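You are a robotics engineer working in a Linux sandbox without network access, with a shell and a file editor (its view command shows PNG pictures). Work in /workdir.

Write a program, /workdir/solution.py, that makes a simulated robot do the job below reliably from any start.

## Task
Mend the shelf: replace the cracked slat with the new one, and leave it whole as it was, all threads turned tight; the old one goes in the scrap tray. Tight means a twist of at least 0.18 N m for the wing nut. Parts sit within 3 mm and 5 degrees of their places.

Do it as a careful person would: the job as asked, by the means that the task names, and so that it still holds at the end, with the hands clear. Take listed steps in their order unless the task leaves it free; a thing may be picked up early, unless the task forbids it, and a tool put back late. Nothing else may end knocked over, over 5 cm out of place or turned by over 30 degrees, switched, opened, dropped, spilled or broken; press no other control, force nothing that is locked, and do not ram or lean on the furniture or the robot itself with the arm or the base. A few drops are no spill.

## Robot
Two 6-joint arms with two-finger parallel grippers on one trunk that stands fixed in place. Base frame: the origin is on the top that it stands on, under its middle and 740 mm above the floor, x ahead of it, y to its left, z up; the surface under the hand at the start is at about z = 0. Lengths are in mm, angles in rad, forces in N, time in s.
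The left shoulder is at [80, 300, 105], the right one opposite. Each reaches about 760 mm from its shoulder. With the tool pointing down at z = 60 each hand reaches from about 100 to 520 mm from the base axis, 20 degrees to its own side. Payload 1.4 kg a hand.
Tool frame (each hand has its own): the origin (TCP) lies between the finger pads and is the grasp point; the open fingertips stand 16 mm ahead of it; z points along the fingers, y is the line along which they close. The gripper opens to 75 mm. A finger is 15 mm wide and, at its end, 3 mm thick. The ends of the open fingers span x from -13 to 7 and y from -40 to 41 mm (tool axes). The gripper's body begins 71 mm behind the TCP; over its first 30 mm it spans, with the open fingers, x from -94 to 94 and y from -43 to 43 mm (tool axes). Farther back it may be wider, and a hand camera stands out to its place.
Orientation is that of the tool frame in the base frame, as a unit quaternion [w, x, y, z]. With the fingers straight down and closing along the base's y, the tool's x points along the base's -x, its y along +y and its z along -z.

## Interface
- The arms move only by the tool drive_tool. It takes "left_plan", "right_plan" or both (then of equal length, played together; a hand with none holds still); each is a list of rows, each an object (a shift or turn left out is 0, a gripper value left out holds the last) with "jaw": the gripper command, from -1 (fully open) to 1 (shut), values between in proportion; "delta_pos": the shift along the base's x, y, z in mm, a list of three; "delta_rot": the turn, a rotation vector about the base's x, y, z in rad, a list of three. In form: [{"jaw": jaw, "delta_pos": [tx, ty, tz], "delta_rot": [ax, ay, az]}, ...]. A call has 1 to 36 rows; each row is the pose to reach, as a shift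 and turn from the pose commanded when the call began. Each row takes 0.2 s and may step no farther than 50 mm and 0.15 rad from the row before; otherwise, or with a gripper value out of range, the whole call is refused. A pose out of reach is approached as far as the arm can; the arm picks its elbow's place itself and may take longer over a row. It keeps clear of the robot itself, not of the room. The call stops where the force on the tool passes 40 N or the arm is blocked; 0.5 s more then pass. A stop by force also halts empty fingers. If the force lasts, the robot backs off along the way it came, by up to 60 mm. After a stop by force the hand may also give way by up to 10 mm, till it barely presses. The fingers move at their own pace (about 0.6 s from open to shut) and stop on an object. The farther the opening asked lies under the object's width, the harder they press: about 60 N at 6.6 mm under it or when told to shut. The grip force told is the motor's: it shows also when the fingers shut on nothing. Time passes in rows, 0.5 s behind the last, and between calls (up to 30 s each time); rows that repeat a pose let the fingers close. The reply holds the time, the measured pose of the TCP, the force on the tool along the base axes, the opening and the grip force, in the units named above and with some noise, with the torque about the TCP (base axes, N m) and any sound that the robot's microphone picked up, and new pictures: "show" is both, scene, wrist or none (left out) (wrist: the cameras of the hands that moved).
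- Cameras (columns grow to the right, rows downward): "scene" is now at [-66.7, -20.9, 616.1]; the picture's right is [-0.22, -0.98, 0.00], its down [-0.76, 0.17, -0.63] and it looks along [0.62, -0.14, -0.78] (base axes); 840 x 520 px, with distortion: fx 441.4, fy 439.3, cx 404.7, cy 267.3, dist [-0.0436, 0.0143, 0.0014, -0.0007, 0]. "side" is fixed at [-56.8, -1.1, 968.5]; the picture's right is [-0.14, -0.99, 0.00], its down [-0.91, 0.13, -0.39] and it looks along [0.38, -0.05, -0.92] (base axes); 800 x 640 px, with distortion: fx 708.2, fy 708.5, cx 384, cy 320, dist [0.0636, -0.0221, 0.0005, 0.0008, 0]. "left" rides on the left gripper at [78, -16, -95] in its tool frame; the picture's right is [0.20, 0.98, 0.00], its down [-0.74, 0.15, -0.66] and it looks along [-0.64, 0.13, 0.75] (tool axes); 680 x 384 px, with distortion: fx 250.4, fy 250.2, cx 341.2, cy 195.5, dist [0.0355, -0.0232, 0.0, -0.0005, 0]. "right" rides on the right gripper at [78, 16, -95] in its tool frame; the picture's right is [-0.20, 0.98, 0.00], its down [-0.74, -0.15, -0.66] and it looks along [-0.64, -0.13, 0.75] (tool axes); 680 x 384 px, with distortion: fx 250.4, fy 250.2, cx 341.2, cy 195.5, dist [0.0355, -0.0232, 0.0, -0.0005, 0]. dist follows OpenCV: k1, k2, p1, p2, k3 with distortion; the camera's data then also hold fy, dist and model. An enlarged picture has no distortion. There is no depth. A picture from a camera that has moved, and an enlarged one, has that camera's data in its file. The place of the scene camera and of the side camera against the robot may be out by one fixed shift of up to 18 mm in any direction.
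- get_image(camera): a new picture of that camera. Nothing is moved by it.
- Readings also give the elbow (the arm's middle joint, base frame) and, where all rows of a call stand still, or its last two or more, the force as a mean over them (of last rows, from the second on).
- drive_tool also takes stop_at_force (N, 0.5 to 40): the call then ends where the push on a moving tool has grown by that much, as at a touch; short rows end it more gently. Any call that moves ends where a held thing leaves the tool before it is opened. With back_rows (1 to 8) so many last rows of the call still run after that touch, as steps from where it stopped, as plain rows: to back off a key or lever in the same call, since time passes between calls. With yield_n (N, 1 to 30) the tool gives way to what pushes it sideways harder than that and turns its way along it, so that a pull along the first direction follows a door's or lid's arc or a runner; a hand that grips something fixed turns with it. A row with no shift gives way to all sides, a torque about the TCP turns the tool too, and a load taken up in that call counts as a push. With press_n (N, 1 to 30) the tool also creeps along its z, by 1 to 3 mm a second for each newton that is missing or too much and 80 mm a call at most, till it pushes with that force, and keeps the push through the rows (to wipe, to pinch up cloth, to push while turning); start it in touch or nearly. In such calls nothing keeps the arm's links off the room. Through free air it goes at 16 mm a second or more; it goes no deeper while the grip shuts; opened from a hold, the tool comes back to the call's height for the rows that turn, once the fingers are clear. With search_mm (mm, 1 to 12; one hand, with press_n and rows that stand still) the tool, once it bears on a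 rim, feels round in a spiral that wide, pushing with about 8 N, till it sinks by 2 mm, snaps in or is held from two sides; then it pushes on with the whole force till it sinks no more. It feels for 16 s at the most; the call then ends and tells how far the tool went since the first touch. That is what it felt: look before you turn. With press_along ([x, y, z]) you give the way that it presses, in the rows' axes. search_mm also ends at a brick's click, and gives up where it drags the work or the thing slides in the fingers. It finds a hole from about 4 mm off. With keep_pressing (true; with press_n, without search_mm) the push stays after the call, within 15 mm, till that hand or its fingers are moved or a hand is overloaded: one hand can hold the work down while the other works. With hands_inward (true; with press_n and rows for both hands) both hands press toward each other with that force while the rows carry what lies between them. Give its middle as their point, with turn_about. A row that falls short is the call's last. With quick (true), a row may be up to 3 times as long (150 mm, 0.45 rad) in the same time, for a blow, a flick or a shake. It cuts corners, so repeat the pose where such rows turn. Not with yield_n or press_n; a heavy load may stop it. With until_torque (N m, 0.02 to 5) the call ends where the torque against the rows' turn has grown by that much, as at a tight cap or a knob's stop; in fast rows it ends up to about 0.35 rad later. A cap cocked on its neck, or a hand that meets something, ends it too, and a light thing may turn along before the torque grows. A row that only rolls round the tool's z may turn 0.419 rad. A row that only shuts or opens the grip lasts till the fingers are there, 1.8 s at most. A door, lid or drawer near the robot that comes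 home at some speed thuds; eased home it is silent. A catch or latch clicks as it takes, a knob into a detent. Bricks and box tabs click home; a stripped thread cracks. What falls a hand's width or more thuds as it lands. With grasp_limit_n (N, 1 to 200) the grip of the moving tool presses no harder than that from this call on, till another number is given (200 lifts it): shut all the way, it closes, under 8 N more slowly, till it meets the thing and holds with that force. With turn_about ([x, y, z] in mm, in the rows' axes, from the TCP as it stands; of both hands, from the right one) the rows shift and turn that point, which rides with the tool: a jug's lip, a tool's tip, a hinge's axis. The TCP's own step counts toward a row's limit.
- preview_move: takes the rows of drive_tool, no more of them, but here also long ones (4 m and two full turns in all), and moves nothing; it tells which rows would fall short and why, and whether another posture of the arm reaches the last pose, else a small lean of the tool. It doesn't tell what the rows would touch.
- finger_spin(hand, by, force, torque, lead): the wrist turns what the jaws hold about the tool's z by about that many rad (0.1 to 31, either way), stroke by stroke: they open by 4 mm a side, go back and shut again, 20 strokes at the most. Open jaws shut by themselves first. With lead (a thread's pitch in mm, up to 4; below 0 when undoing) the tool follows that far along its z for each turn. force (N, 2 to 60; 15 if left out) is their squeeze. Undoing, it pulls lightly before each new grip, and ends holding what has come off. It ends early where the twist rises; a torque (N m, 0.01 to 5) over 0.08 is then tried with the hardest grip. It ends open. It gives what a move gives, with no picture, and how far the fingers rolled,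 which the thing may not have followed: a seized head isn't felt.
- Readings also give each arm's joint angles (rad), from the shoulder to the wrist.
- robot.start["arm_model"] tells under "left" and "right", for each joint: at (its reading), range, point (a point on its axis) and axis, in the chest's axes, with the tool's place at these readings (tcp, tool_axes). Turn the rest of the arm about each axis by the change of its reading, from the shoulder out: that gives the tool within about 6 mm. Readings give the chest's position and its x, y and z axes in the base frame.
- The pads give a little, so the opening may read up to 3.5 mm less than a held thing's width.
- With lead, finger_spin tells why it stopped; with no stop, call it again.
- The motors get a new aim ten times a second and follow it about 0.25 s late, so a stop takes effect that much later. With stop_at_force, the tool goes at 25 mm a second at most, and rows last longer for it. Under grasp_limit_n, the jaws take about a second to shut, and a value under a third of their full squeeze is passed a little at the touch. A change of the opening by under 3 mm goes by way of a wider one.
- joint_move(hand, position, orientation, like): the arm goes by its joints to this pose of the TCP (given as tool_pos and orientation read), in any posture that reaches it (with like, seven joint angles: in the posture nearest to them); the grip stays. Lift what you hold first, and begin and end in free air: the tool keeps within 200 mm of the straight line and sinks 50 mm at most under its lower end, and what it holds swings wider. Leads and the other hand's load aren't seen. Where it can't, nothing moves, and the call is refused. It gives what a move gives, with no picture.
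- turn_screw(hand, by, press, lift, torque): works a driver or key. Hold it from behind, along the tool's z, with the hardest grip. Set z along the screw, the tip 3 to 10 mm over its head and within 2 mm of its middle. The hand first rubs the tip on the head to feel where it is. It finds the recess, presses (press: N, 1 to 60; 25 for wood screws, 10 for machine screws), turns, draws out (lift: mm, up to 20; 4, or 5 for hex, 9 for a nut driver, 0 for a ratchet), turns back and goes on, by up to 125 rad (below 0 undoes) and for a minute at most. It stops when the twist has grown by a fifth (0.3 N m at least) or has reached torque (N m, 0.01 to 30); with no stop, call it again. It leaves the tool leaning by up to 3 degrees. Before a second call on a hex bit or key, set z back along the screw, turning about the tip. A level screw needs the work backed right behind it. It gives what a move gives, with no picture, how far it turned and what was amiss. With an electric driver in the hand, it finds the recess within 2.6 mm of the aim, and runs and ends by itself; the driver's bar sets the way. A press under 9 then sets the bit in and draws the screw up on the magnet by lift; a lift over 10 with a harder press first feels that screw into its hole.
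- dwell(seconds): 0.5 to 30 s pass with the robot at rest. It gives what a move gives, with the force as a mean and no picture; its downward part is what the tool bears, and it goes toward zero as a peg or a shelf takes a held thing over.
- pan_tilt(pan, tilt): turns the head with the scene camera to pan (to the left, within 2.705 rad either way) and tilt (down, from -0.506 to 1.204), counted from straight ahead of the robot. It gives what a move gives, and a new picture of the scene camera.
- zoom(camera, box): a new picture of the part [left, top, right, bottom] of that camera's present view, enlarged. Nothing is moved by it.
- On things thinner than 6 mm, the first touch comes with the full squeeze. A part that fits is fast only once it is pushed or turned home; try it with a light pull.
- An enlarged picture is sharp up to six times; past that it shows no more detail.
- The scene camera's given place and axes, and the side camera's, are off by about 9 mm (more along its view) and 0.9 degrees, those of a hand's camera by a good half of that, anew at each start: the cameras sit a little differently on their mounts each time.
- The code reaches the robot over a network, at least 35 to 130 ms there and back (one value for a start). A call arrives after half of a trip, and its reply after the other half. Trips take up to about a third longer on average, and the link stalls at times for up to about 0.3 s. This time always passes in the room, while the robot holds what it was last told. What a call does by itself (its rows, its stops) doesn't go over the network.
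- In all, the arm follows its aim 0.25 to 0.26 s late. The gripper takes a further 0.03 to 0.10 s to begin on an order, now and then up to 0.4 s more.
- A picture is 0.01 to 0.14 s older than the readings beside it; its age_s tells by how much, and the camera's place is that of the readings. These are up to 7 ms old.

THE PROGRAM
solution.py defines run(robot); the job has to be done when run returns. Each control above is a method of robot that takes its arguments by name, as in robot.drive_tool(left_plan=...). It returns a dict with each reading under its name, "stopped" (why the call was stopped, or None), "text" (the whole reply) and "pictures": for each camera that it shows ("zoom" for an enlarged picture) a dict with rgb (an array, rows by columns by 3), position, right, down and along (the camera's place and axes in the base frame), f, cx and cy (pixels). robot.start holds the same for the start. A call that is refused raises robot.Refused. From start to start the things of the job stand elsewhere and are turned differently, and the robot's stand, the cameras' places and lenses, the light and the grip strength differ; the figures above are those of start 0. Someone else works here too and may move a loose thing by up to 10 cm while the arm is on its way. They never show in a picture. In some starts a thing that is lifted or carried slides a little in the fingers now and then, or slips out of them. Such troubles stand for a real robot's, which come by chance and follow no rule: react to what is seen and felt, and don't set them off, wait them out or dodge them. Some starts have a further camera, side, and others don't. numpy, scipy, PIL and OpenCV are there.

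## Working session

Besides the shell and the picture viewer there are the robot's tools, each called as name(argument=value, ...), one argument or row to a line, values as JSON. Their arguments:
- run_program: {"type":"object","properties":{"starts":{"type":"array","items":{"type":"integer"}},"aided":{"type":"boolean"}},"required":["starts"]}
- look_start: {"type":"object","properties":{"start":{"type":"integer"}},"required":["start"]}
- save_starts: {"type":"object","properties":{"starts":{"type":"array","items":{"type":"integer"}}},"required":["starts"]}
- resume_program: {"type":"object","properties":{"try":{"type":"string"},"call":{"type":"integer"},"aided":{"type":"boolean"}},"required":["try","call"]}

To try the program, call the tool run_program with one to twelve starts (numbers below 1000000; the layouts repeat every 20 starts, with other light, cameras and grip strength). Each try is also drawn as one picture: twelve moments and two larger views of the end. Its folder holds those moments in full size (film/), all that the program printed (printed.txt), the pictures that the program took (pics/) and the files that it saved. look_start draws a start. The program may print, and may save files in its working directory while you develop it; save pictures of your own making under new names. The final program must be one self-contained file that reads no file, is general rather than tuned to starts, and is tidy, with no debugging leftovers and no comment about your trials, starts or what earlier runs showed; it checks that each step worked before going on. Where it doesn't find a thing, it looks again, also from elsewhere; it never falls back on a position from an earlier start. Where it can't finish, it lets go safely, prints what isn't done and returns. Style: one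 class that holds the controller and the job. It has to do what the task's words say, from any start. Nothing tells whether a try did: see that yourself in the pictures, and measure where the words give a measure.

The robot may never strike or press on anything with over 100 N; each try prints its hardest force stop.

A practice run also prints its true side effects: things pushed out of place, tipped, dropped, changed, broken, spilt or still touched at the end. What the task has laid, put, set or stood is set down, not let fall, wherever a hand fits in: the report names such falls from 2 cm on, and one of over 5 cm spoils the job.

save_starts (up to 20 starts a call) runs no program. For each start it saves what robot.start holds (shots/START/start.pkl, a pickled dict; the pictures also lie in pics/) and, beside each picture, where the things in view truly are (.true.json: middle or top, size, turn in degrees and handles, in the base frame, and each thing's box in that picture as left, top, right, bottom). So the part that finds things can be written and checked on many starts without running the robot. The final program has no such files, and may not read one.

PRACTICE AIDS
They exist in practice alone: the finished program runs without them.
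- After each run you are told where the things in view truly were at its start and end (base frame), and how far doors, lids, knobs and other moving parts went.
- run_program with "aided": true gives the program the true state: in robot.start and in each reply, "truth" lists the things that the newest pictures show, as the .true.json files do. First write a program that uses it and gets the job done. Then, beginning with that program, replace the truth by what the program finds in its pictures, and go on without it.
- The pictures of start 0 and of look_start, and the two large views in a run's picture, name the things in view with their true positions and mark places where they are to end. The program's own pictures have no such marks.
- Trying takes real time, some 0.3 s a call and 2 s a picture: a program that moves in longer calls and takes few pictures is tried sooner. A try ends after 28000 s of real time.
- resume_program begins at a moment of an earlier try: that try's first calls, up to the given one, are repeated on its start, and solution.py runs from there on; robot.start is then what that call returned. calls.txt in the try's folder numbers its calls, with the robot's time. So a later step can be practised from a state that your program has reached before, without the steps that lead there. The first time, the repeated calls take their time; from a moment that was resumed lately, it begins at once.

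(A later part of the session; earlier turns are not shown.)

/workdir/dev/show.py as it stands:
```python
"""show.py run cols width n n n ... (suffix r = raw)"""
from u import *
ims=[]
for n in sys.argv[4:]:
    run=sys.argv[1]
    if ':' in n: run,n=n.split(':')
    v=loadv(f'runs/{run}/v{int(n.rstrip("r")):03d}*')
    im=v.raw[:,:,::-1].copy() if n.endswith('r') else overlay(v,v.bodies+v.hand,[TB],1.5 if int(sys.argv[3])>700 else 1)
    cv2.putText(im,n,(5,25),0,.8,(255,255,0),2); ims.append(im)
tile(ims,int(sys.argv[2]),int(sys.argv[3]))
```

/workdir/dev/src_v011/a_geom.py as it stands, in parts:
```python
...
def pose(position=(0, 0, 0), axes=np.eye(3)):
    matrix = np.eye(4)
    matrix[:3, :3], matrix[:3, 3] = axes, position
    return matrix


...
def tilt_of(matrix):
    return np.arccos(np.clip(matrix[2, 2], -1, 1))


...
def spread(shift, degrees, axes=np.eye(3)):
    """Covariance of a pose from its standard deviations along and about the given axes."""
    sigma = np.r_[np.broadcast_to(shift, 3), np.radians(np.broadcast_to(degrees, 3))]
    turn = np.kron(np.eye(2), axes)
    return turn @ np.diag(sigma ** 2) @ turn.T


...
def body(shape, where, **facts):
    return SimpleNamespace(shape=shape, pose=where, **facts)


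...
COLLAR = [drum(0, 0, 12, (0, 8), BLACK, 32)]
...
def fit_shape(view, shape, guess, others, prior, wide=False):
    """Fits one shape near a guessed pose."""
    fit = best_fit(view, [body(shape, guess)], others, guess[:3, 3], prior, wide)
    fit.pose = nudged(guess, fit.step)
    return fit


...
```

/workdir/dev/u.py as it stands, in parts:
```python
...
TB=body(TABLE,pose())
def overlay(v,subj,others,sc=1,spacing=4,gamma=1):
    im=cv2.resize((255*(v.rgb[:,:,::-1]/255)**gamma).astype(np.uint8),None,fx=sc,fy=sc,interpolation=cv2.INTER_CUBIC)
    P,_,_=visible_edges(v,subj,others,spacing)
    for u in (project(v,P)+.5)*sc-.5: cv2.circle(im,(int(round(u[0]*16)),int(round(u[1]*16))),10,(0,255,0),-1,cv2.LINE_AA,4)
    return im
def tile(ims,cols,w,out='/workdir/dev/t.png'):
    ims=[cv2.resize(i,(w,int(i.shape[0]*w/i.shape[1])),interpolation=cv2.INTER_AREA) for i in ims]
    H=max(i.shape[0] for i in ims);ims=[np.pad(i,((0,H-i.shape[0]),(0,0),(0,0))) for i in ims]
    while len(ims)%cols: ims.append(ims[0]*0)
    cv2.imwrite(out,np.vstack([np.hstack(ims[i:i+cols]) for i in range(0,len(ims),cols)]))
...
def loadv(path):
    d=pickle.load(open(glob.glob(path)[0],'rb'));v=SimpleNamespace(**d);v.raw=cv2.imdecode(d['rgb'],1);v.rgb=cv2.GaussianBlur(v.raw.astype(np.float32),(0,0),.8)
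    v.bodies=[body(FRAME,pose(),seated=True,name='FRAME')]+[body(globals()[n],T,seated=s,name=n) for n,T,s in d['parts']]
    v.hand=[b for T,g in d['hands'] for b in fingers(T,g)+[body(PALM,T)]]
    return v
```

View /workdir/dev/t.png

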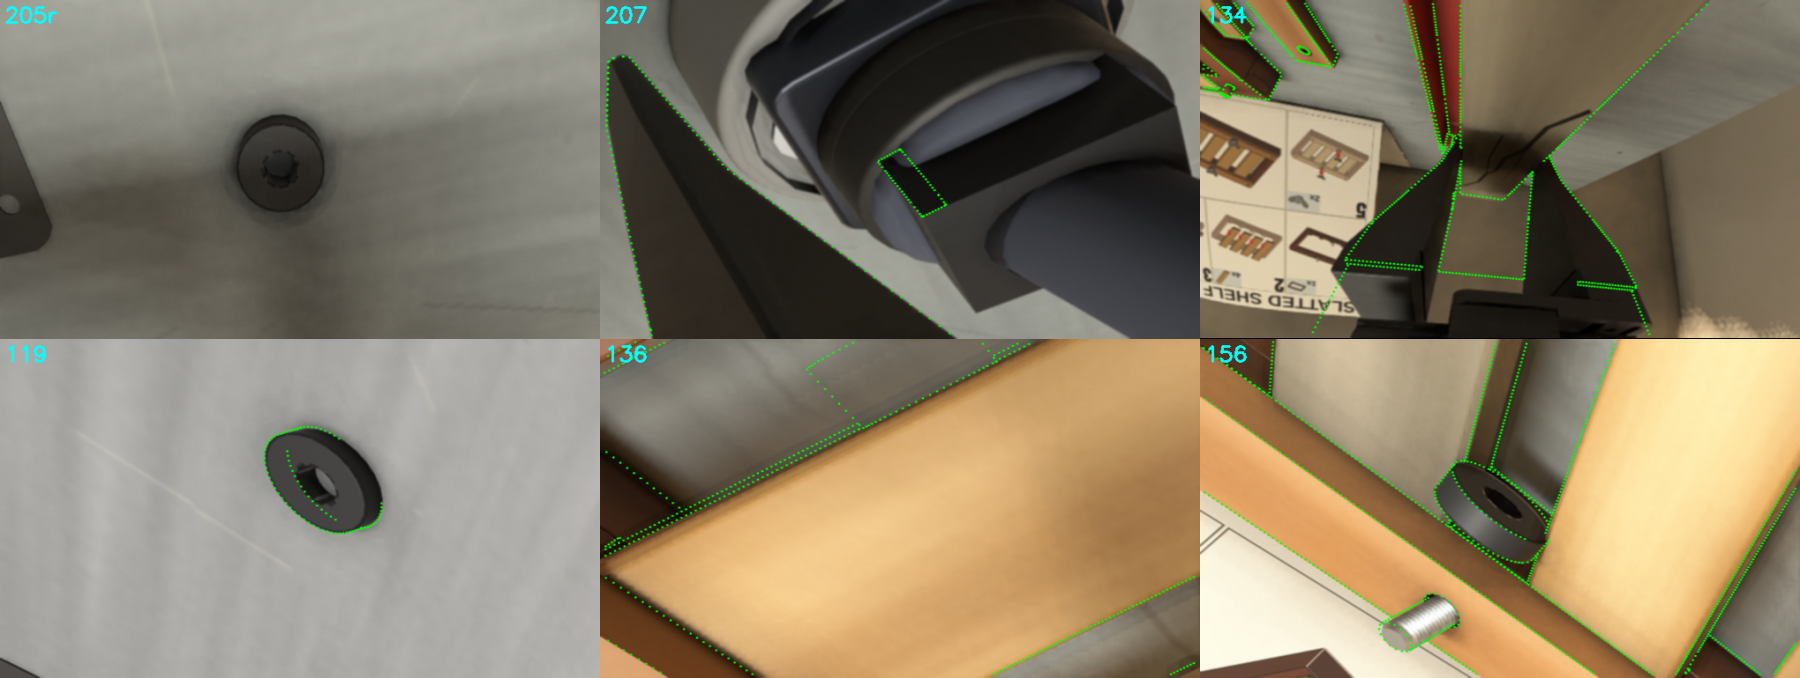

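```bash
cd /workdir && for s in 4 6 14 1 2 8 11 13; do echo "=== $s"; grep '!!' runs/011_start$s/log.txt | grep -v 'slipped' | cut -c1-120 | head -30; done
```

```text
=== 4
118 352s   !! DROP hoist wing nut [-265.4 -48.5 56.3 y-90.3 t0.3] true [-264.  -49.   55.] y270 t0
226 645s   !! DROP hoist wing nut [-165.7 298.3 17.7 y-0.2 t0.3] true [-167.  296.   17.] y0 t1
268 730s   !! DROP hoist collar [-217.4 350.2 15.5 y0.5 t0.6] true [-217.  346.   17.] y1 t0
285 772s   !! SETBACK in pick the collar sticks
295 808s   !! SETBACK in pick the collar is not where it was
324 867s   !! SETBACK in pick the collar is not where it was
345 920s   !! SETBACK in pick the collar is not where it was
403 1038s   !! SETBACK in pick the collar is not where it was
457 1146s   !! SETBACK in pick the collar is not where it was
479 1188s   !! SETBACK in pick the collar is not where it was
528 1280s   !! DROP hoist collar [-290.7 401.6 43.9 y0.2 t0.7] true [-290.  397.   45.] y-2 t1
615 1484s    !! DROP hoist slat [-195.2 -255.8 26.2 y-36.2 t1.1] true [-196. -255.   23.] y-36 t1
=== 6
158 429s   !! DROP hoist wing nut [32.3 -322.5 55.3 y-0.2 t0.3] true [  34. -322.   53.] y0 t1
269 733s   !! DROP hoist wing nut [-15.7 -374.3 33.7 y0.0 t0.3] true [ -15. -373.   31.] y0 t1
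315 821s   !! DROP carry collar [-90.8 -425.1 67.6 y-0.3 t1.0] true [ -90. -423.   66.] y0 t1
357 903s   !! DROP hoist collar [57.4 -400.9 31.0 y0.2 t0.8] true [  58. -399.   29.] y1 t1
367 927s   !! SETBACK in pick the collar is not where it was
457 1158s    !! DROP carry slat [-27.4 -247.9 82.7 y36.0 t2.2] true [ -27. -250.   82.] y36 t1
548 1432s   !! SETBACK in place the slat does not go in
=== 14
149 405s   !! DROP hoist wing nut [-117.2 -250.4 34.3 y-0.2 t0.1] true [-116. -251.   33.] y0 t0
342 811s   !! DROP carry wing nut [-39.2 -250.0 67.6 y-0.6 t0.6] true [ -38. -250.   67.] y0 t1
361 857s    !! DROP hoist collar [-94.3 0.8 68.4 y0.1 t0.7] true [-94.   1.  68.] y0 t1
410 942s   !! DROP hoist collar [-190.9 203.0 67.1 y-0.1 t0.3] true [-190.  202.   66.] y-1 t0
454 1026s   !! DROP hoist collar [-91.0 252.0 43.1 y0.4 t0.7] true [-91. 250.  43.] y1 t1
521 1195s   !! SETBACK in place the cracked slat does not go down
638 1498s   !! SETBACK in place the slat does not go in
657 1549s   !! SETBACK in pick the slat is not where it was
=== 1
151 399s   !! DROP hoist wing nut [-64.9 -250.9 61.1 y-0.5 t0.3] true [ -64. -251.   61.] y0 t0
311 766s   !! DROP hoist wing nut [-64.7 -349.0 67.1 y0.1 t0.1] true [ -64. -349.   66.] y0 t1
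353 846s   !! DROP hoist collar [-116.9 -423.4 51.1 y-0.0 t0.7] true [-116. -422.   50.] y0 t1
398 927s   !! DROP carry collar [-140.0 -224.1 68.8 y-90.0 t0.7] true [-139. -225.   68.] y-90 t1
455 1084s    !! DROP hoist cracked slat [-1.4 -29.9 70.8 y-0.3 t1.1] true [ -1. -31.  69.] y0 t1
472 1150s   !! SETBACK in pick the cracked slat is not where it was
492 1227s    !! SETBACK in grasp the fingers missed the cracked slat
=== 2
113 361s    !! DROP carry wing nut [-97.7 -2.3 71.0 y-177.9 t1.0] true [-98.  -3.  70.] y182 t1
148 444s   !! SETBACK in place the wing nut does not lie as it was laid
169 489s   !! DROP carry wing nut [-169.4 228.1 70.0 y162.9 t0.4] true [-170.  226.   69.] y163 t1
282 806s   !! DROP hoist wing nut [-41.8 -248.5 12.4 y0.5 t0.9] true [ -41. -249.   12.] y0 t1
324 893s   !! DROP hoist collar [34.0 -251.2 40.0 y-0.2 t1.4] true [  35. -251.   40.] y0 t1
369 987s   !! DROP hoist collar [-143.2 -350.1 54.5 y-0.6 t1.0] true [-144. -349.   55.] y0 t1
=== 8
138 412s   !! DROP carry wing nut [-115.9 250.7 69.6 y0.4 t0.4] true [-116.  249.   68.] y0 t0
280 774s   !! DROP hoist wing nut [-43.8 249.8 42.7 y1.0 t0.6] true [-45. 250.  43.] y1 t1
327 876s   !! DROP hoist collar [-43.2 -254.6 42.9 y-0.5 t1.1] true [ -43. -255.   44.] y-4 t1
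372 972s   !! DROP hoist collar [32.3 251.8 41.8 y0.5 t1.4] true [ 31. 250.  43.] y1 t2
460 1187s   !! SETBACK in place the slat has turned in the fingers
566 1447s    !! DROP hoist collar [23.1 251.9 46.0 y1.0 t3.2] true [ 23. 250.  45.] y1 t2
614 1538s   !! SETBACK in pick the collar is not where it was
=== 11
145 414s   !! DROP hoist wing nut [-143.5 -250.8 61.7 y-0.0 t0.4] true [-142. -252.   61.] y0 t0
338 836s   !! DROP hoist wing nut [-114.6 249.0 22.9 y46.3 t0.3] true [-115.  249.   21.] y46 t1
384 934s   !! DROP hoist collar [-42.5 251.5 31.4 y0.1 t0.8] true [-43. 250.  31.] y0 t1
427 1019s   !! DROP hoist collar [-189.4 -200.5 45.2 y-44.7 t0.4] true [-188. -201.   45.] y-41 t1
446 1067s    !! DROP hoist batten [-94.3 -1.2 59.5 y-0.0 t1.1] true [-94.  -1.  56.] y0 t1
=== 13
157 425s   !! DROP hoist wing nut [35.5 -251.9 29.2 y-0.4 t0.8] true [  37. -251.   28.] y0 t2
359 868s   !! DROP hoist wing nut [-115.5 -349.7 56.2 y0.3 t0.4] true [-115. -349.   55.] y0 t1
400 950s   !! DROP hoist collar [-114.2 251.2 44.2 y-0.3 t0.7] true [-115.  249.   45.] y0 t1
446 1047s   !! DROP hoist collar [-36.4 249.6 43.3 y0.1 t0.2] true [-36. 249.  43.] y17 t1
```

```bash
cd /workdir && dev/L 011_start4 276 300 | grep -v 'choose.*False'; dev/L 011_start4 300 500 | grep 'choose.*True\|fit v'; dev/L 011_start6 505 548 | cut -c1-165
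```

```text
278 758s     fit v95 collar True 0.76/73 1.00/71 [94.0 -1.6 44.8 y-0.4 t0.9] true [93. -1. 46.] y0 t0
279 761s    < reach None [ 0.4 -0.2 -0.1  0.1 -0.   0. ]
280 765s    < ease None [-0.2  0.4 -1.5 -0.1  0.2  0. ] gap 38.0 F [-2.7  1.  -1.6] Tz 0.00
282 765s     fit v97 collar True 0.87/64 [94.0 -2.0 44.8 y-0.4 t0.9] true [93. -1. 46.] y0 t0
283 766s    < grasp None [94.0 -2.0 44.8 y-0.4 t0.9] true [92. -1. 47.] y-1 t1 gap 22.9 F [ 4.4 -1.7  1.5] Tz 0.07
284 769s     < ease None [ -0.5  -0.2 -12.8   0.2   0.9   0.3][92.6 -2.1 46.0 y-0.1 t1.6] true [93. -1. 47.] y-1 t2 gap 22.9 F [ 2.2 -0.6 -3.6] Tz 0.04
285 772s     < ease None [-0.2  0.5  0.3 -0.1  0.   0.6][93.2 -1.5 45.1 y0.1 t0.8] true [92. -1. 47.] y-1 t1 gap 22.9 F [-3.1  0.2 -0.1] Tz 0.07
285 772s    < lifts False [93.2 -1.5 45.1 y0.1 t0.8] true [92. -1. 47.] y-1 t1 gap 22.9 F [-3.1  0.2 -0.1] Tz 0.07
285 772s   !! SETBACK in pick the collar sticks
285 772s   > empty_hand
287 777s   > search collar
291 784s     choose v100 collar True 0.60/39 0.57/33 0.57/34 guess [33.5 -40.0 32.0 y0.0 t0.0] [43.2 -42.2 44.8 y-116.2 t92.3] true [93. -1. 46.] y-1 t0
291 784s   > plan_righting collar
291 784s   > pick collar
295 808s     fit v102 collar False 0.37/23 0.46/41 [43.2 -42.2 44.8 y-116.2 t92.3] true [93. -1. 46.] y-1 t0
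295 808s   !! SETBACK in pick the collar is not where it was
295 808s   > empty_hand
297 813s   > search collar

316 844s     choose v118 collar True 0.66/48 0.62/46 0.61/46 guess [7.7 -35.8 32.0 y0.0 t0.0] [-2.8 -33.8 44.0 y86.2 t86.8] true [93. -1. 46.] y-1 t0
319 857s     fit v120 collar True 0.40/23 0.82/23 [1.9 -64.2 44.0 y89.7 t86.5] true [93. -1. 46.] y-1 t0
324 867s     fit v122 collar False 0.02/15 0.11/22 [1.9 -64.2 44.0 y89.7 t86.5] true [93. -1. 46.] y-1 t0
338 895s     choose v131 collar True 0.66/43 0.57/47 0.39/34 guess [-1.0 -33.4 32.0 y0.0 t0.0] [-5.5 -32.2 44.5 y86.2 t94.9] true [93. -1. 46.] y-1 t0
341 912s     fit v133 collar True 0.38/21 0.63/21 [-2.0 -62.7 44.5 y89.8 t94.6] true [93. -1. 46.] y-1 t0
345 920s     fit v135 collar False 0.00/1 0.01/12 [-2.0 -62.7 44.5 y89.8 t94.6] true [93. -1. 46.] y-1 t0
399 1021s     choose v179 collar True 0.63/41 0.53/33 0.18/9 guess [27.1 -169.1 32.0 y0.0 t0.0] [26.7 -184.6 24.1 y89.8 t94.3] true [93. -1. 46.] y-1 t0
403 1038s     fit v181 collar False 0.00/0 0.21/9 [26.7 -184.6 24.1 y89.8 t94.3] true [93. -1. 46.] y-1 t0
454 1136s     choose v222 collar True 0.59/27 0.48/23 0.37/17 guess [85.6 -8.7 63.0 y0.0 t0.0] [84.7 -1.1 56.3 y30.0 t87.9] true [93. -1. 46.] y-1 t0
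457 1146s     fit v224 collar False 0.42/26 0.47/29 [84.7 -1.1 56.3 y30.0 t87.9] true [93. -1. 46.] y-1 t0
476 1173s     choose v238 collar True 0.66/41 0.39/27 0.31/24 guess [84.7 -1.1 63.0 y0.0 t0.0] [94.9 -1.2 56.4 y136.9 t86.5] true [93. -1. 46.] y-1 t0
479 1188s     fit v240 collar False 0.42/29 0.36/31 [94.9 -1.2 56.4 y136.9 t86.5] true [93. -1. 46.] y-1 t0
489 1197s     choose v247 collar True 0.84/79 0.81/78 0.34/27 guess [94.9 -1.2 46.0 y0.0 t0.0] [95.3 -1.3 47.3 y-2.0 t0.8] true [93. -1. 46.] y-1 t0
492 1214s     fit v249 collar True 0.75/77 0.74/80 [92.6 0.2 47.0 y-2.0 t0.9] true [93. -1. 46.] y-1 t0
497 1223s     fit v251 collar True 0.69/75 0.70/79 [92.5 0.2 46.9 y-2.0 t0.9] true [93. -1. 46.] y-1 t0
505 1307s    < reach None [-0.5 -0.3 -0.6 -0.2  0.1  0.2]
506 1310s    < ease None [ 1.1  1.2  2.   0.4 -0.2  0.1] gap 58.5 F [0.7 1.  1.2] Tz -0.02
507 1310s     fit v160 slat True 0.81/83 0.80/83 0.79/74 [-3.7 -32.8 23.8 y-0.5 t4.1] true [ -7. -32.  20.] y-1 t4
508 1315s    < reach None [-0.3  0.7 -0.2  0.1 -0.2 -0. ]
509 1316s    < grasp None [-3.7 -32.8 23.8 y-0.5 t4.1] true [ -7. -32.  20.] y-1 t4 gap 43.4 F [-0.1 -0.1 -0.3] Tz 0.01
510 1319s     < ease None [-1.3 -0.7 -3.1 -0.2  0.7  0.1][-5.2 -32.9 34.7 y-0.4 t4.8] true [ -9. -33.  30.] y0 t4 gap 43.4 F [-1.  -0.4 -1.9] Tz 0.04
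511 1319s    < lifts True [-4.9 -32.8 34.4 y-0.4 t4.7] true [ -9. -33.  30.] y0 t4 gap 43.4 F [-1.  -0.4 -1.9] Tz 0.04
511 1319s   > place right
513 1322s      fit v162 slat True 0.60/39 0.59/35 0.56/34 [-5.3 -33.6 83.4 y-0.8 t5.4] true [-10. -34.  78.] y0 t5
513 1322s    < hoist None [-5.3 -33.6 83.4 y-0.8 t5.4] true [-10. -34.  78.] y0 t5 gap 43.4 F [-1.2  0.2 -2.5] Tz -0.05
515 1326s      fit v163 slat True 0.59/40 0.58/38 0.56/36 [-1.1 -34.5 79.1 y0.0 t1.0] true [ -6. -35.  78.] y0 t4
515 1326s    < carry None [-1.1 -34.5 79.1 y0.0 t1.0] true [ -6. -35.  78.] y0 t4 gap 43.4 F [ 1.9  1.3 -0.4] Tz 0.00
516 1330s    < reach None [ 1.6  1.2  3.   0.6 -0.7 -0.2]
517 1330s     fit v164 slat True 0.60/27 0.56/53 0.54/54 [2.1 -32.0 45.9 y-0.2 t0.7] true [ -3. -33.  45.] y0 t5
520 1339s    < reach None [-0.5 -0.3 -0.2 -0.1  0.  -0. ]
521 1342s    < ease None [ 1.3  2.5  5.8  0.7 -0.5  0.2][1.4 -30.3 32.7 y0.2 t0.8] true [ -4. -31.  31.] y1 t5 gap 43.4 F [1.1 0.4 2.4] Tz 0.05
522 1342s     fit v165 slat True 0.81/78 0.78/77 0.77/76 [1.4 -30.3 32.7 y0.1 t0.9] true [ -4. -31.  31.] y1 t5
523 1350s    < jiggle None [0.5 -34.3 30.6 y-0.0 t0.7] true [ -5. -35.  30.] y0 t5 gap 43.3 F [1.1 2.3 1.5] Tz -0.04
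524 1352s    < ease None [ 1.6  0.7  6.3  0.6 -0.3  0.1][0.5 -34.3 27.9 y-0.0 t0.7] true [ -5. -34.  25.] y0 t5 gap 43.3 F [0.1 0.9 2.9] Tz 0.04
525 1352s     fit v166 slat True 0.84/82 [0.1 -34.0 27.7 y0.3 t1.6] true [ -5. -34.  25.] y0 t5
526 1359s    < jiggle None [-0.0 -32.2 25.5 y-0.0 t1.0] true [ -5. -33.  21.] y0 t5 gap 43.2 F [ 0.3 -0.8 -0.5] Tz 0.03
527 1362s    < ease None [ 0.8  2.5  7.9  0.7 -0.5  0.4][-0.2 -31.6 24.5 y0.1 t0.9] true [ -5. -33.  20.] y0 t5 gap 43.2 F [ 0.1 -1.6  3.3] Tz 0.02
528 1362s     fit v167 slat True 0.88/81 [1.0 -32.3 25.5 y-0.1 t2.2] true [ -5. -33.  20.] y0 t5
529 1369s    < jiggle None [6.3 -31.8 25.1 y-0.3 t2.3] true [  0. -32.  20.] y-1 t4 gap 43.2 F [ 0.6 -0.3  1.9] Tz -0.03
530 1371s    < ease None [ 7.6  2.9  8.7  0.7 -2.2 -0.1][6.3 -31.8 24.9 y-0.3 t2.3] true [  0. -32.  20.] y-1 t4 gap 43.2 F [1.  0.5 3.9] Tz -0.02
531 1371s     fit v168 slat True 0.90/84 0.89/79 0.88/72 [6.3 -31.6 24.7 y-0.6 t2.8] true [  0. -32.  20.] y-1 t4
532 1378s    < jiggle None [1.5 -33.1 25.2 y0.4 t1.9] true [ -6. -34.  20.] y0 t4 gap 43.0 F [ 0.  -1.2 -0.1] Tz 0.02
533 1380s    < ease None [ 6.2  2.7  8.6  0.7 -1.8 -0.1][1.7 -33.1 25.0 y0.2 t1.9] true [ -6. -33.  20.] y0 t4 gap 43.0 F [-0.7 -0.3  3.3] Tz -0.01
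534 1380s     fit v169 slat True 0.80/77 0.75/71 0.73/28 [3.8 -32.9 25.6 y0.2 t3.0] true [ -6. -33.  20.] y0 t4
535 1388s    < jiggle None [0.8 -32.9 26.1 y0.1 t1.8] true [-10. -34.  20.] y1 t3 gap 43.0 F [-2.  -3.4  0.9] Tz 0.01
536 1390s    < ease None [ 6.2  2.9  8.3  0.8 -1.7 -0.2][1.6 -33.1 25.8 y-0.0 t1.9] true [ -9. -33.  20.] y0 t3 gap 43.0 F [-0.6  0.3  3.4] Tz -0.05
537 1390s     fit v170 slat True 0.65/31 0.65/63 0.64/63 [-0.0 -32.8 24.8 y1.5 t15.1] true [ -9. -33.  20.] y0 t3
538 1399s    < jiggle None [1.5 -32.3 27.5 y-1.1 t1.9] true [-11. -32.  20.] y-1 t4 gap 43.0 F [0.2 2.4 1.9] Tz 0.06
539 1401s    < ease None [ 6.4  4.1  8.2  1.  -1.9  0.1][1.8 -31.9 27.1 y-1.0 t2.1] true [-10. -33.  20.] y-1 t3 gap 43.0 F [-0.3 -0.9  1. ] Tz 0.06
540 1401s     fit v171 slat False 0.51/29 0.51/29 0.48/26 [2.4 -33.3 26.8 y-0.7 t2.1] true [-10. -33.  20.] y-1 t3
541 1410s    < jiggle None [-0.2 -33.4 27.2 y-0.4 t1.5] true [-13. -33.  20.] y-1 t4 gap 43.0 F [ 0.1 -1.9  0.8] Tz 0.04
542 1412s    < ease None [ 5.4  3.2  8.2  0.8 -1.7 -0.1][0.8 -32.7 26.7 y-0.5 t1.9] true [-12. -32.  20.] y-1 t3 gap 43.0 F [-0.6 -0.3  0.8] Tz 0.07
543 1412s     fit v172 slat False 0.55/32 0.52/29 0.48/27 [0.6 -32.8 26.7 y-0.6 t1.9] true [-12. -32.  20.] y-1 t3
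544 1420s    < jiggle None [0.2 -33.4 27.2 y-0.1 t1.7] true [-11. -33.  20.] y0 t4 gap 43.0 F [1.2 1.4 2.1] Tz 0.03
545 1422s    < ease None [ 6.2  2.4  7.7  0.7 -1.9 -0.1][1.6 -33.7 26.3 y-0.1 t2.0] true [-11. -33.  20.] y0 t3 gap 43.0 F [ 0.  -0.1  0.8] Tz 0.01
546 1422s     fit v173 slat False 0.50/29 0.50/29 0.50/27 [2.5 -33.2 26.6 y0.0 t2.0] true [-11. -33.  20.] y0 t3
547 1431s    < jiggle None [0.9 -32.0 27.8 y-0.3 t2.0] true [-12. -32.  20.] y-1 t4 gap 43.0 F [ 0.  -0.5  0.5] Tz -0.03
548 1432s    < ease None [ 5.8  3.4  8.   0.9 -1.9 -0.2][1.2 -32.6 27.3 y-0.2 t2.1] true [-12. -32.  20.] y0 t4 gap 43.0 F [ 0.1 -1.5  1.8] Tz 0.01
548 1432s   !! SETBACK in place the slat does not go in
548 1432s   > empty_hand
```

```bash
cd /workdir && python3 dev/show.py 011_start6 2 900 160 163 166 168; dev/L 011_start14 605 660 | cut -c1-165 | grep -v 'choose.*False'
```

```text
605 1394s    < reach None [ 0.7  0.4  0.7  0.2 -0.2  0.2]
606 1394s     fit v195 slat True 0.86/81 0.86/80 0.85/79 [0.2 -32.4 42.6 y0.1 t0.4] true [ -6. -33.  42.] y180 t1
609 1404s    < reach None [-0.  -0.1  0.   0.1  0.1  0.1]
610 1406s    < ease None [-0.2 -0.2  3.5  0.2 -0.1 -0. ][-0.1 -33.1 30.5 y-0.0 t0.3] true [ -6. -33.  31.] y180 t0 gap 42.8 F [0.5 0.4 2.2] Tz -0.05
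611 1409s    < ease None [-1.   0.9  6.3  0.3 -0.1  0.2][-0.9 -32.0 27.8 y0.2 t0.3] true [ -6. -33.  27.] y180 t1 gap 42.8 F [0.9 0.7 2.4] Tz 0.00
612 1409s     fit v196 slat True 0.87/81 [-1.0 -32.5 27.7 y0.1 t1.5] true [ -6. -33.  27.] y180 t1
613 1416s    < jiggle None [1.3 -32.9 24.0 y-0.2 t0.2] true [ -5. -33.  20.] y180 t3 gap 42.8 F [0.8 1.4 0.1] Tz 0.04
614 1418s    < ease None [ 0.8  0.   8.8  0.4 -0.3 -0. ][1.8 -33.3 23.8 y-0.1 t0.5] true [ -5. -33.  20.] y180 t3 gap 42.8 F [0.1 0.9 5.2] Tz -0.05
615 1418s     fit v197 slat True 0.90/84 0.89/81 0.88/84 [3.5 -32.5 25.0 y-0.2 t2.5] true [ -5. -33.  20.] y180 t3
616 1426s    < jiggle None [5.2 -32.2 24.9 y0.2 t2.1] true [ -2. -34.  20.] y180 t3 gap 42.8 F [1.7 1.3 4. ] Tz 0.04
617 1427s    < ease None [ 6.5  1.5  8.6  0.5 -2.   0.1][5.2 -32.1 24.7 y0.1 t2.0] true [ -2. -34.  20.] y180 t3 gap 42.8 F [-3.7 -2.1  2. ] Tz 0.03
618 1427s     fit v198 slat True 0.83/69 0.83/67 0.82/68 [5.2 -33.2 24.6 y-0.0 t3.2] true [ -2. -34.  20.] y180 t3
619 1435s    < jiggle None [2.1 -32.4 25.4 y-0.3 t2.1] true [ -7. -32.  20.] y180 t3 gap 42.8 F [-1.7 -1.3  0.7] Tz 0.04
620 1437s    < ease None [ 6.8  1.1  8.5  0.1 -2.1 -0.2][2.4 -32.5 25.2 y-0.1 t2.1] true [ -6. -32.  20.] y180 t3 gap 42.8 F [1.  0.2 3. ] Tz 0.03
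621 1437s     fit v199 slat True 0.76/71 0.74/62 0.74/66 [3.5 -32.1 25.6 y-0.2 t3.1] true [ -6. -32.  20.] y180 t3
622 1446s    < jiggle None [1.5 -32.0 25.7 y-0.1 t2.0] true [ -9. -33.  20.] y180 t3 gap 42.8 F [-0.2 -0.7  2.4] Tz 0.01
623 1448s    < ease None [ 6.1  2.2  8.7  0.6 -1.9 -0.3][1.7 -32.1 25.7 y-0.1 t2.0] true [ -9. -33.  20.] y180 t3 gap 42.8 F [-2.  -2.8  1.9] Tz -0.01
624 1448s     fit v200 slat True 0.61/56 0.59/58 0.53/48 [1.9 -32.5 25.4 y-0.2 t3.2] true [ -9. -33.  20.] y180 t3
625 1457s    < jiggle None [1.5 -32.4 26.5 y-0.2 t2.0] true [-10. -33.  20.] y180 t4 gap 43.1 F [0.8 0.8 1.8] Tz 0.03
626 1459s    < ease None [ 6.4  1.7  8.2  0.5 -2.1 -0.5][1.9 -33.0 26.1 y-0.1 t2.1] true [-10. -33.  20.] y180 t3 gap 43.1 F [ 0.2 -1.1  2.1] Tz -0.04
627 1459s     fit v201 slat True 0.68/63 0.63/64 0.43/40 [1.4 -32.7 25.3 y0.0 t3.3] true [-10. -33.  20.] y180 t3
628 1467s    < jiggle None [1.7 -32.5 27.7 y-0.2 t2.0] true [-10. -33.  20.] y180 t4 gap 43.0 F [1.8 0.9 1.4] Tz 0.05
629 1468s    < ease None [ 6.4  2.7  8.   0.8 -2.1 -0.7][1.9 -32.3 27.1 y-0.3 t2.2] true [-10. -33.  20.] y180 t4 gap 43.0 F [-0.2 -1.5  1.2] Tz -0.01
630 1468s     fit v202 slat False 0.42/56 0.19/34 0.19/16 [1.5 -32.9 27.0 y-0.3 t2.1] true [-10. -33.  20.] y180 t4
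631 1476s    < jiggle None [0.7 -33.8 27.5 y0.0 t1.8] true [-11. -34.  20.] y180 t4 gap 43.0 F [0.7 0.3 1. ] Tz -0.07
632 1478s    < ease None [ 5.6  2.   8.3  0.6 -1.9 -0.4][1.0 -33.0 27.1 y0.2 t2.0] true [-11. -33.  20.] y180 t4 gap 43.0 F [1.  0.6 1.8] Tz -0.04
633 1478s     fit v203 slat False 0.38/50 0.19/34 0.16/14 [1.1 -33.0 27.0 y0.2 t2.0] true [-11. -33.  20.] y180 t4
634 1486s    < jiggle None [1.3 -32.7 27.5 y-0.1 t1.9] true [-11. -33.  20.] y180 t4 gap 43.0 F [0.3 0.2 1.3] Tz 0.01
635 1488s    < ease None [ 6.5  2.7  7.9  0.8 -2.  -0.7][2.0 -32.4 26.8 y-0.3 t2.1] true [-10. -33.  20.] y180 t4 gap 43.0 F [ 0.4 -0.2  0.5] Tz -0.04
636 1488s     fit v204 slat False 0.42/54 0.20/35 0.14/14 [2.2 -32.5 26.8 y-0.3 t2.2] true [-10. -33.  20.] y180 t4
637 1496s    < jiggle None [1.8 -33.8 27.2 y0.1 t2.0] true [-10. -34.  20.] y180 t4 gap 43.0 F [-0.7 -1.3 -0.4] Tz -0.07
638 1498s    < ease None [ 7.   1.5  8.3  0.6 -2.  -0.6][2.5 -34.0 26.9 y0.1 t2.1] true [-10. -34.  20.] y180 t4 gap 43.0 F [-0.3 -0.6  1.7] Tz -0.03
638 1498s   !! SETBACK in place the slat does not go in
638 1498s   > empty_hand
639 1502s     < ease None [-0.7 -1.  -3.6 -0.2  0.4  0. ][1.7 -35.1 35.3 y0.2 t1.6] true [-12. -34.  27.] y180 t4 gap 43.0 F [-0.8 -0.2 -2.5] Tz -0.02
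640 1502s    < lifts True [1.5 -34.3 35.3 y0.3 t1.6] true [-12. -34.  27.] y180 t4 gap 43.0 F [-0.8 -0.2 -2.5] Tz -0.02
640 1502s    > place right
642 1505s       fit v206 slat False 0.52/46 0.19/33 0.17/10 [-0.9 -35.1 75.6 y0.3 t1.0] true [-13. -36.  66.] y181 t5
642 1505s     < hoist None [-0.9 -35.1 75.6 y0.3 t1.0] true [-13. -36.  66.] y181 t5 gap 43.0 F [-1.9 -2.1 -3.8] Tz -0.06
644 1511s       fit v207 slat True 0.74/78 0.74/77 0.74/77 [8.8 -299.6 81.1 y29.6 t6.5] true [  -1. -305.   70.] y210 t7
644 1511s     < carry None [8.8 -299.6 81.1 y29.6 t6.5] true [  -1. -305.   70.] y210 t7 gap 43.0 F [-0.2  0.3 -0.3] Tz -0.01
645 1516s     < reach None [-0.1  0.   0.4  0.  -0.1  0.1]
646 1518s     < ease None [ 1.1 -0.2  1.9 -0.  -0.3 -0.1][11.1 -300.2 3.4 y29.9 t0.3] true [   1. -306.    2.] y210 t1 gap 43.0 F [-1.2  1.3 -0.8] Tz 0.01
647 1521s     < ease None [ 4.8  0.1  9.   0.  -1.4  0.1][15.2 -299.9 3.7 y30.1 t1.4] true [   5. -306.    0.] y210 t2 gap 43.0 F [-3.7  1.1  4.8] Tz 0.04
650 1525s      fit v208 slat True 0.49/44 0.85/71 [11.6 -303.3 -1.7 y30.0 t0.5] true [   5. -306.    0.] y210 t0
650 1525s   > search slat
652 1534s     look v209 r x1.0 False 0.00/0 0.00/0 [-0.3  0.1  0.5  0.2  0.1  0. ]
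652 1534s     on_table 0.97 [-0.9 -304.2 0.0 y30.0 t0.0]
652 1534s     choose v209 slat True 0.71/68 guess [-0.9 -304.2 0.0 y30.0 t0.0] [2.7 -305.6 -0.3 y30.2 t0.1] true [   5. -306.    0.] y210 t0
652 1534s   > pick slat
654 1542s     fit v210 slat True 0.72/63 0.91/78 [4.6 -307.3 -2.6 y29.7 t0.8] true [   5. -306.    0.] y210 t0
655 1546s    < reach None [ 1.  -0.1  1.5  0.  -0.4 -0. ]
656 1549s    < ease None [ 0.  -0.3 10.6 -0.6 -0.3 -0.1] gap 58.8 F [-0.7  0.6  5.8] Tz 0.03
657 1549s     fit v211 slat False 0.51/65 0.03/9 0.02/2 [4.6 -307.3 -2.6 y29.7 t0.8] true [  60. -308.    0.] y211 t0
657 1549s   !! SETBACK in pick the slat is not where it was
657 1549s   > empty_hand
659 1555s   > search slat
```

View /workdir/dev/t.png

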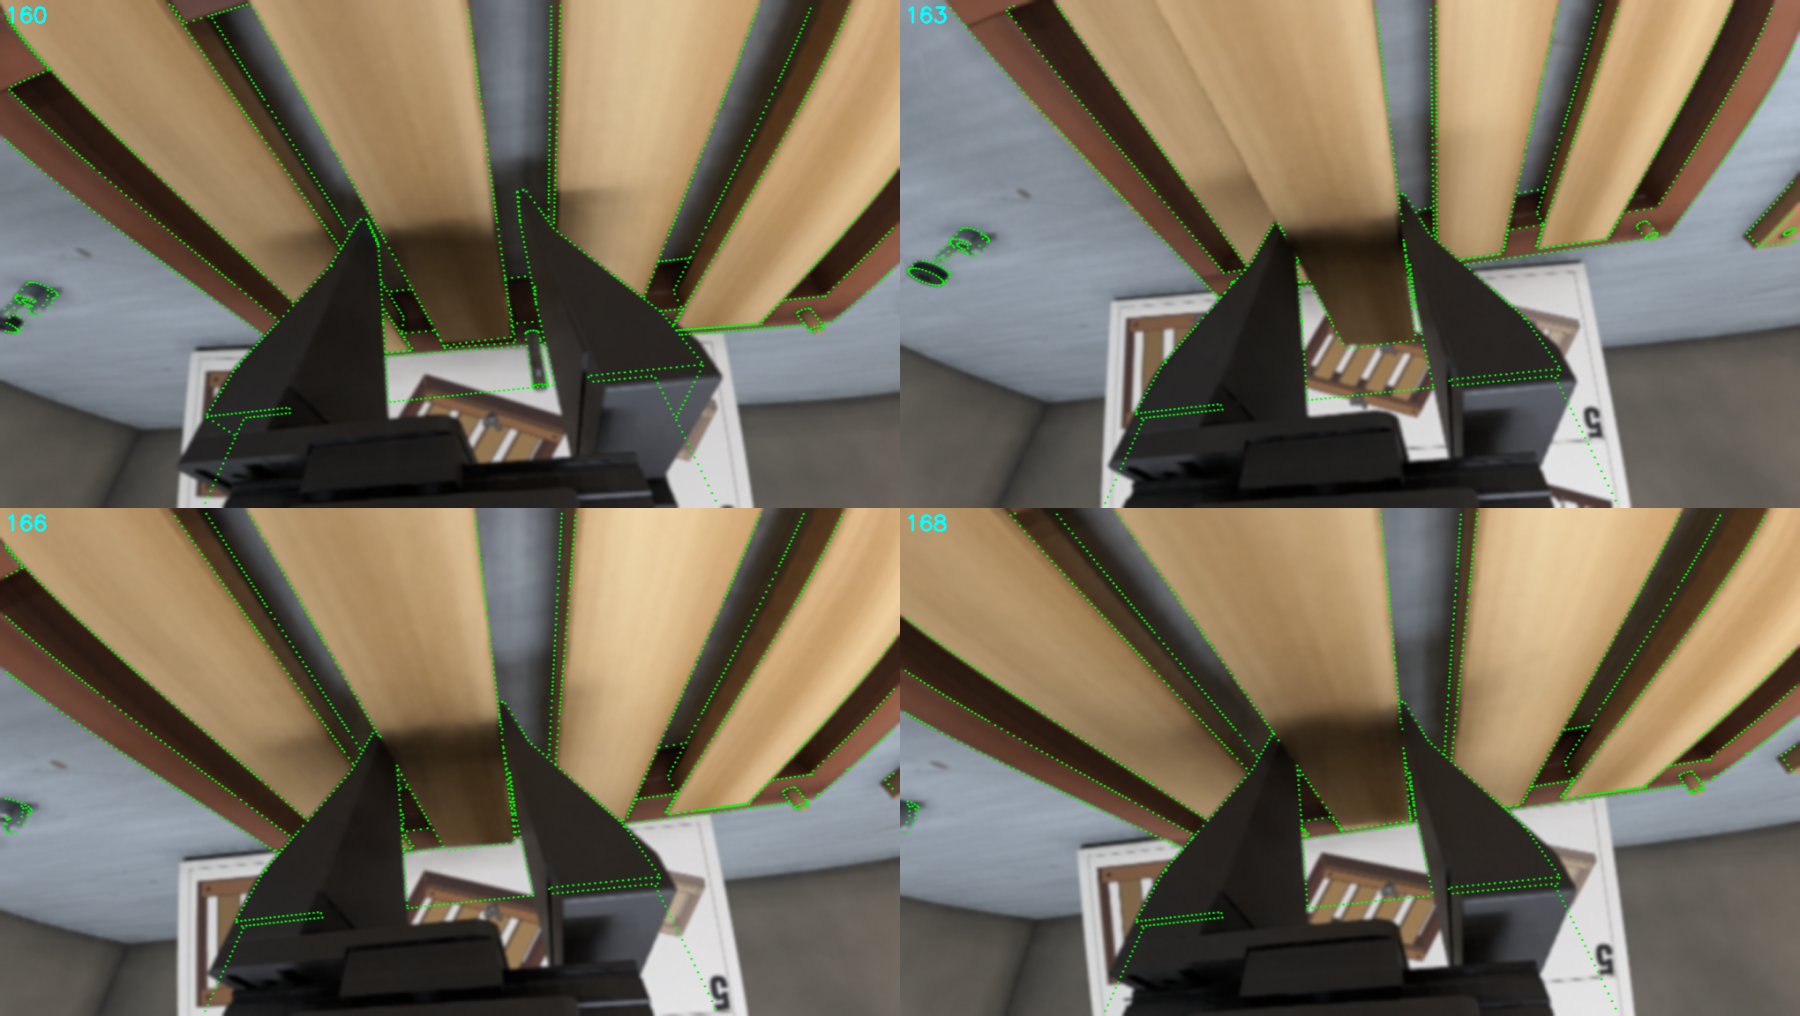

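```bash
cd /workdir && grep -n 'v199\|v19[5-8]' runs/011_start0/log.txt | cut -c1-170; cat > dev/e30.py <<'EOF'
from u import *
v=loadv('runs/011_start0/v205*')
k=v.tag+1
part=v.bodies[k]; others=[b for i,b in enumerate(v.bodies) if i!=k]+[TB]+v.hand
print(v.pose[:3,3], np.sqrt(np.diag(v.doubt)) if hasattr(v,'doubt') else None)
for b in v.bodies: print(b.name,b.pose[:3,3])
ims=[]
for pr in [spread((7,7,3),(5,5,12)),spread((7,7,8),(5,5,12))]:
    f=fit_shape(v,COLLAR,pose((-241.5,-28.5,0)),others,pr,True)
    print(f.share,f.count,f.pose[:3,3],np.degrees(tilt_of(f.pose)))
    ims.append(overlay(v,[body(COLLAR,f.pose)],others,1))
tile(ims,2,680)
EOF
python3 dev/e30.py
```

```text
649:593 1509s     fit v195 collar True 0.89/88 [-240.7 -25.8 -0.4 y0.6 t2.8] true [-239.  -27.    0.] y0 t0
652:596 1516s     look v196 r x1.0 True 0.80/313 [ 0.3  0.3 -0.2  0.   0.   0. ]
653:597 1516s     fit v197 collar True 0.88/93 [-240.9 -26.0 -0.4 y0.6 t2.8] true [-239.  -27.    0.] y0 t0
657:601 1523s      look v198 r x1.0 True 0.73/336 [-0.3 -0.2 -0.1 -0.  -0.  -0. ]
664:608 1538s     look v199 r x1.0 True 0.68/337 [ 1.   0.2  0.8  0.1 -0.1  0. ]
[-322.93  -17.36  221.13] None
FRAME [0. 0. 0.]
SLAT [  0. -99.  20.]
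OLD_SLAT [ -2.99 380.08   2.87]
SLAT [ 0. 33. 20.]
SLAT [ 0. 99. 20.]
BATTEN [-94.   0.  32.]
BATTEN [94.  0. 32.]
COLLAR [-241.3   -27.24   67.58]
COLLAR [94.  0. 46.]
NUT [ -90.21 -348.69    0.06]
NUT [-164.67 -373.61   -0.53]
SLAT [  0. -33.  20.]
TRAY [  3.68 381.69   0.08]
1.0000001 58 [-245.22  -33.57   -0.13] 2.9692865465796023
1.0000001 58 [-245.17  -33.58   -0.25] 2.855377605683967
```

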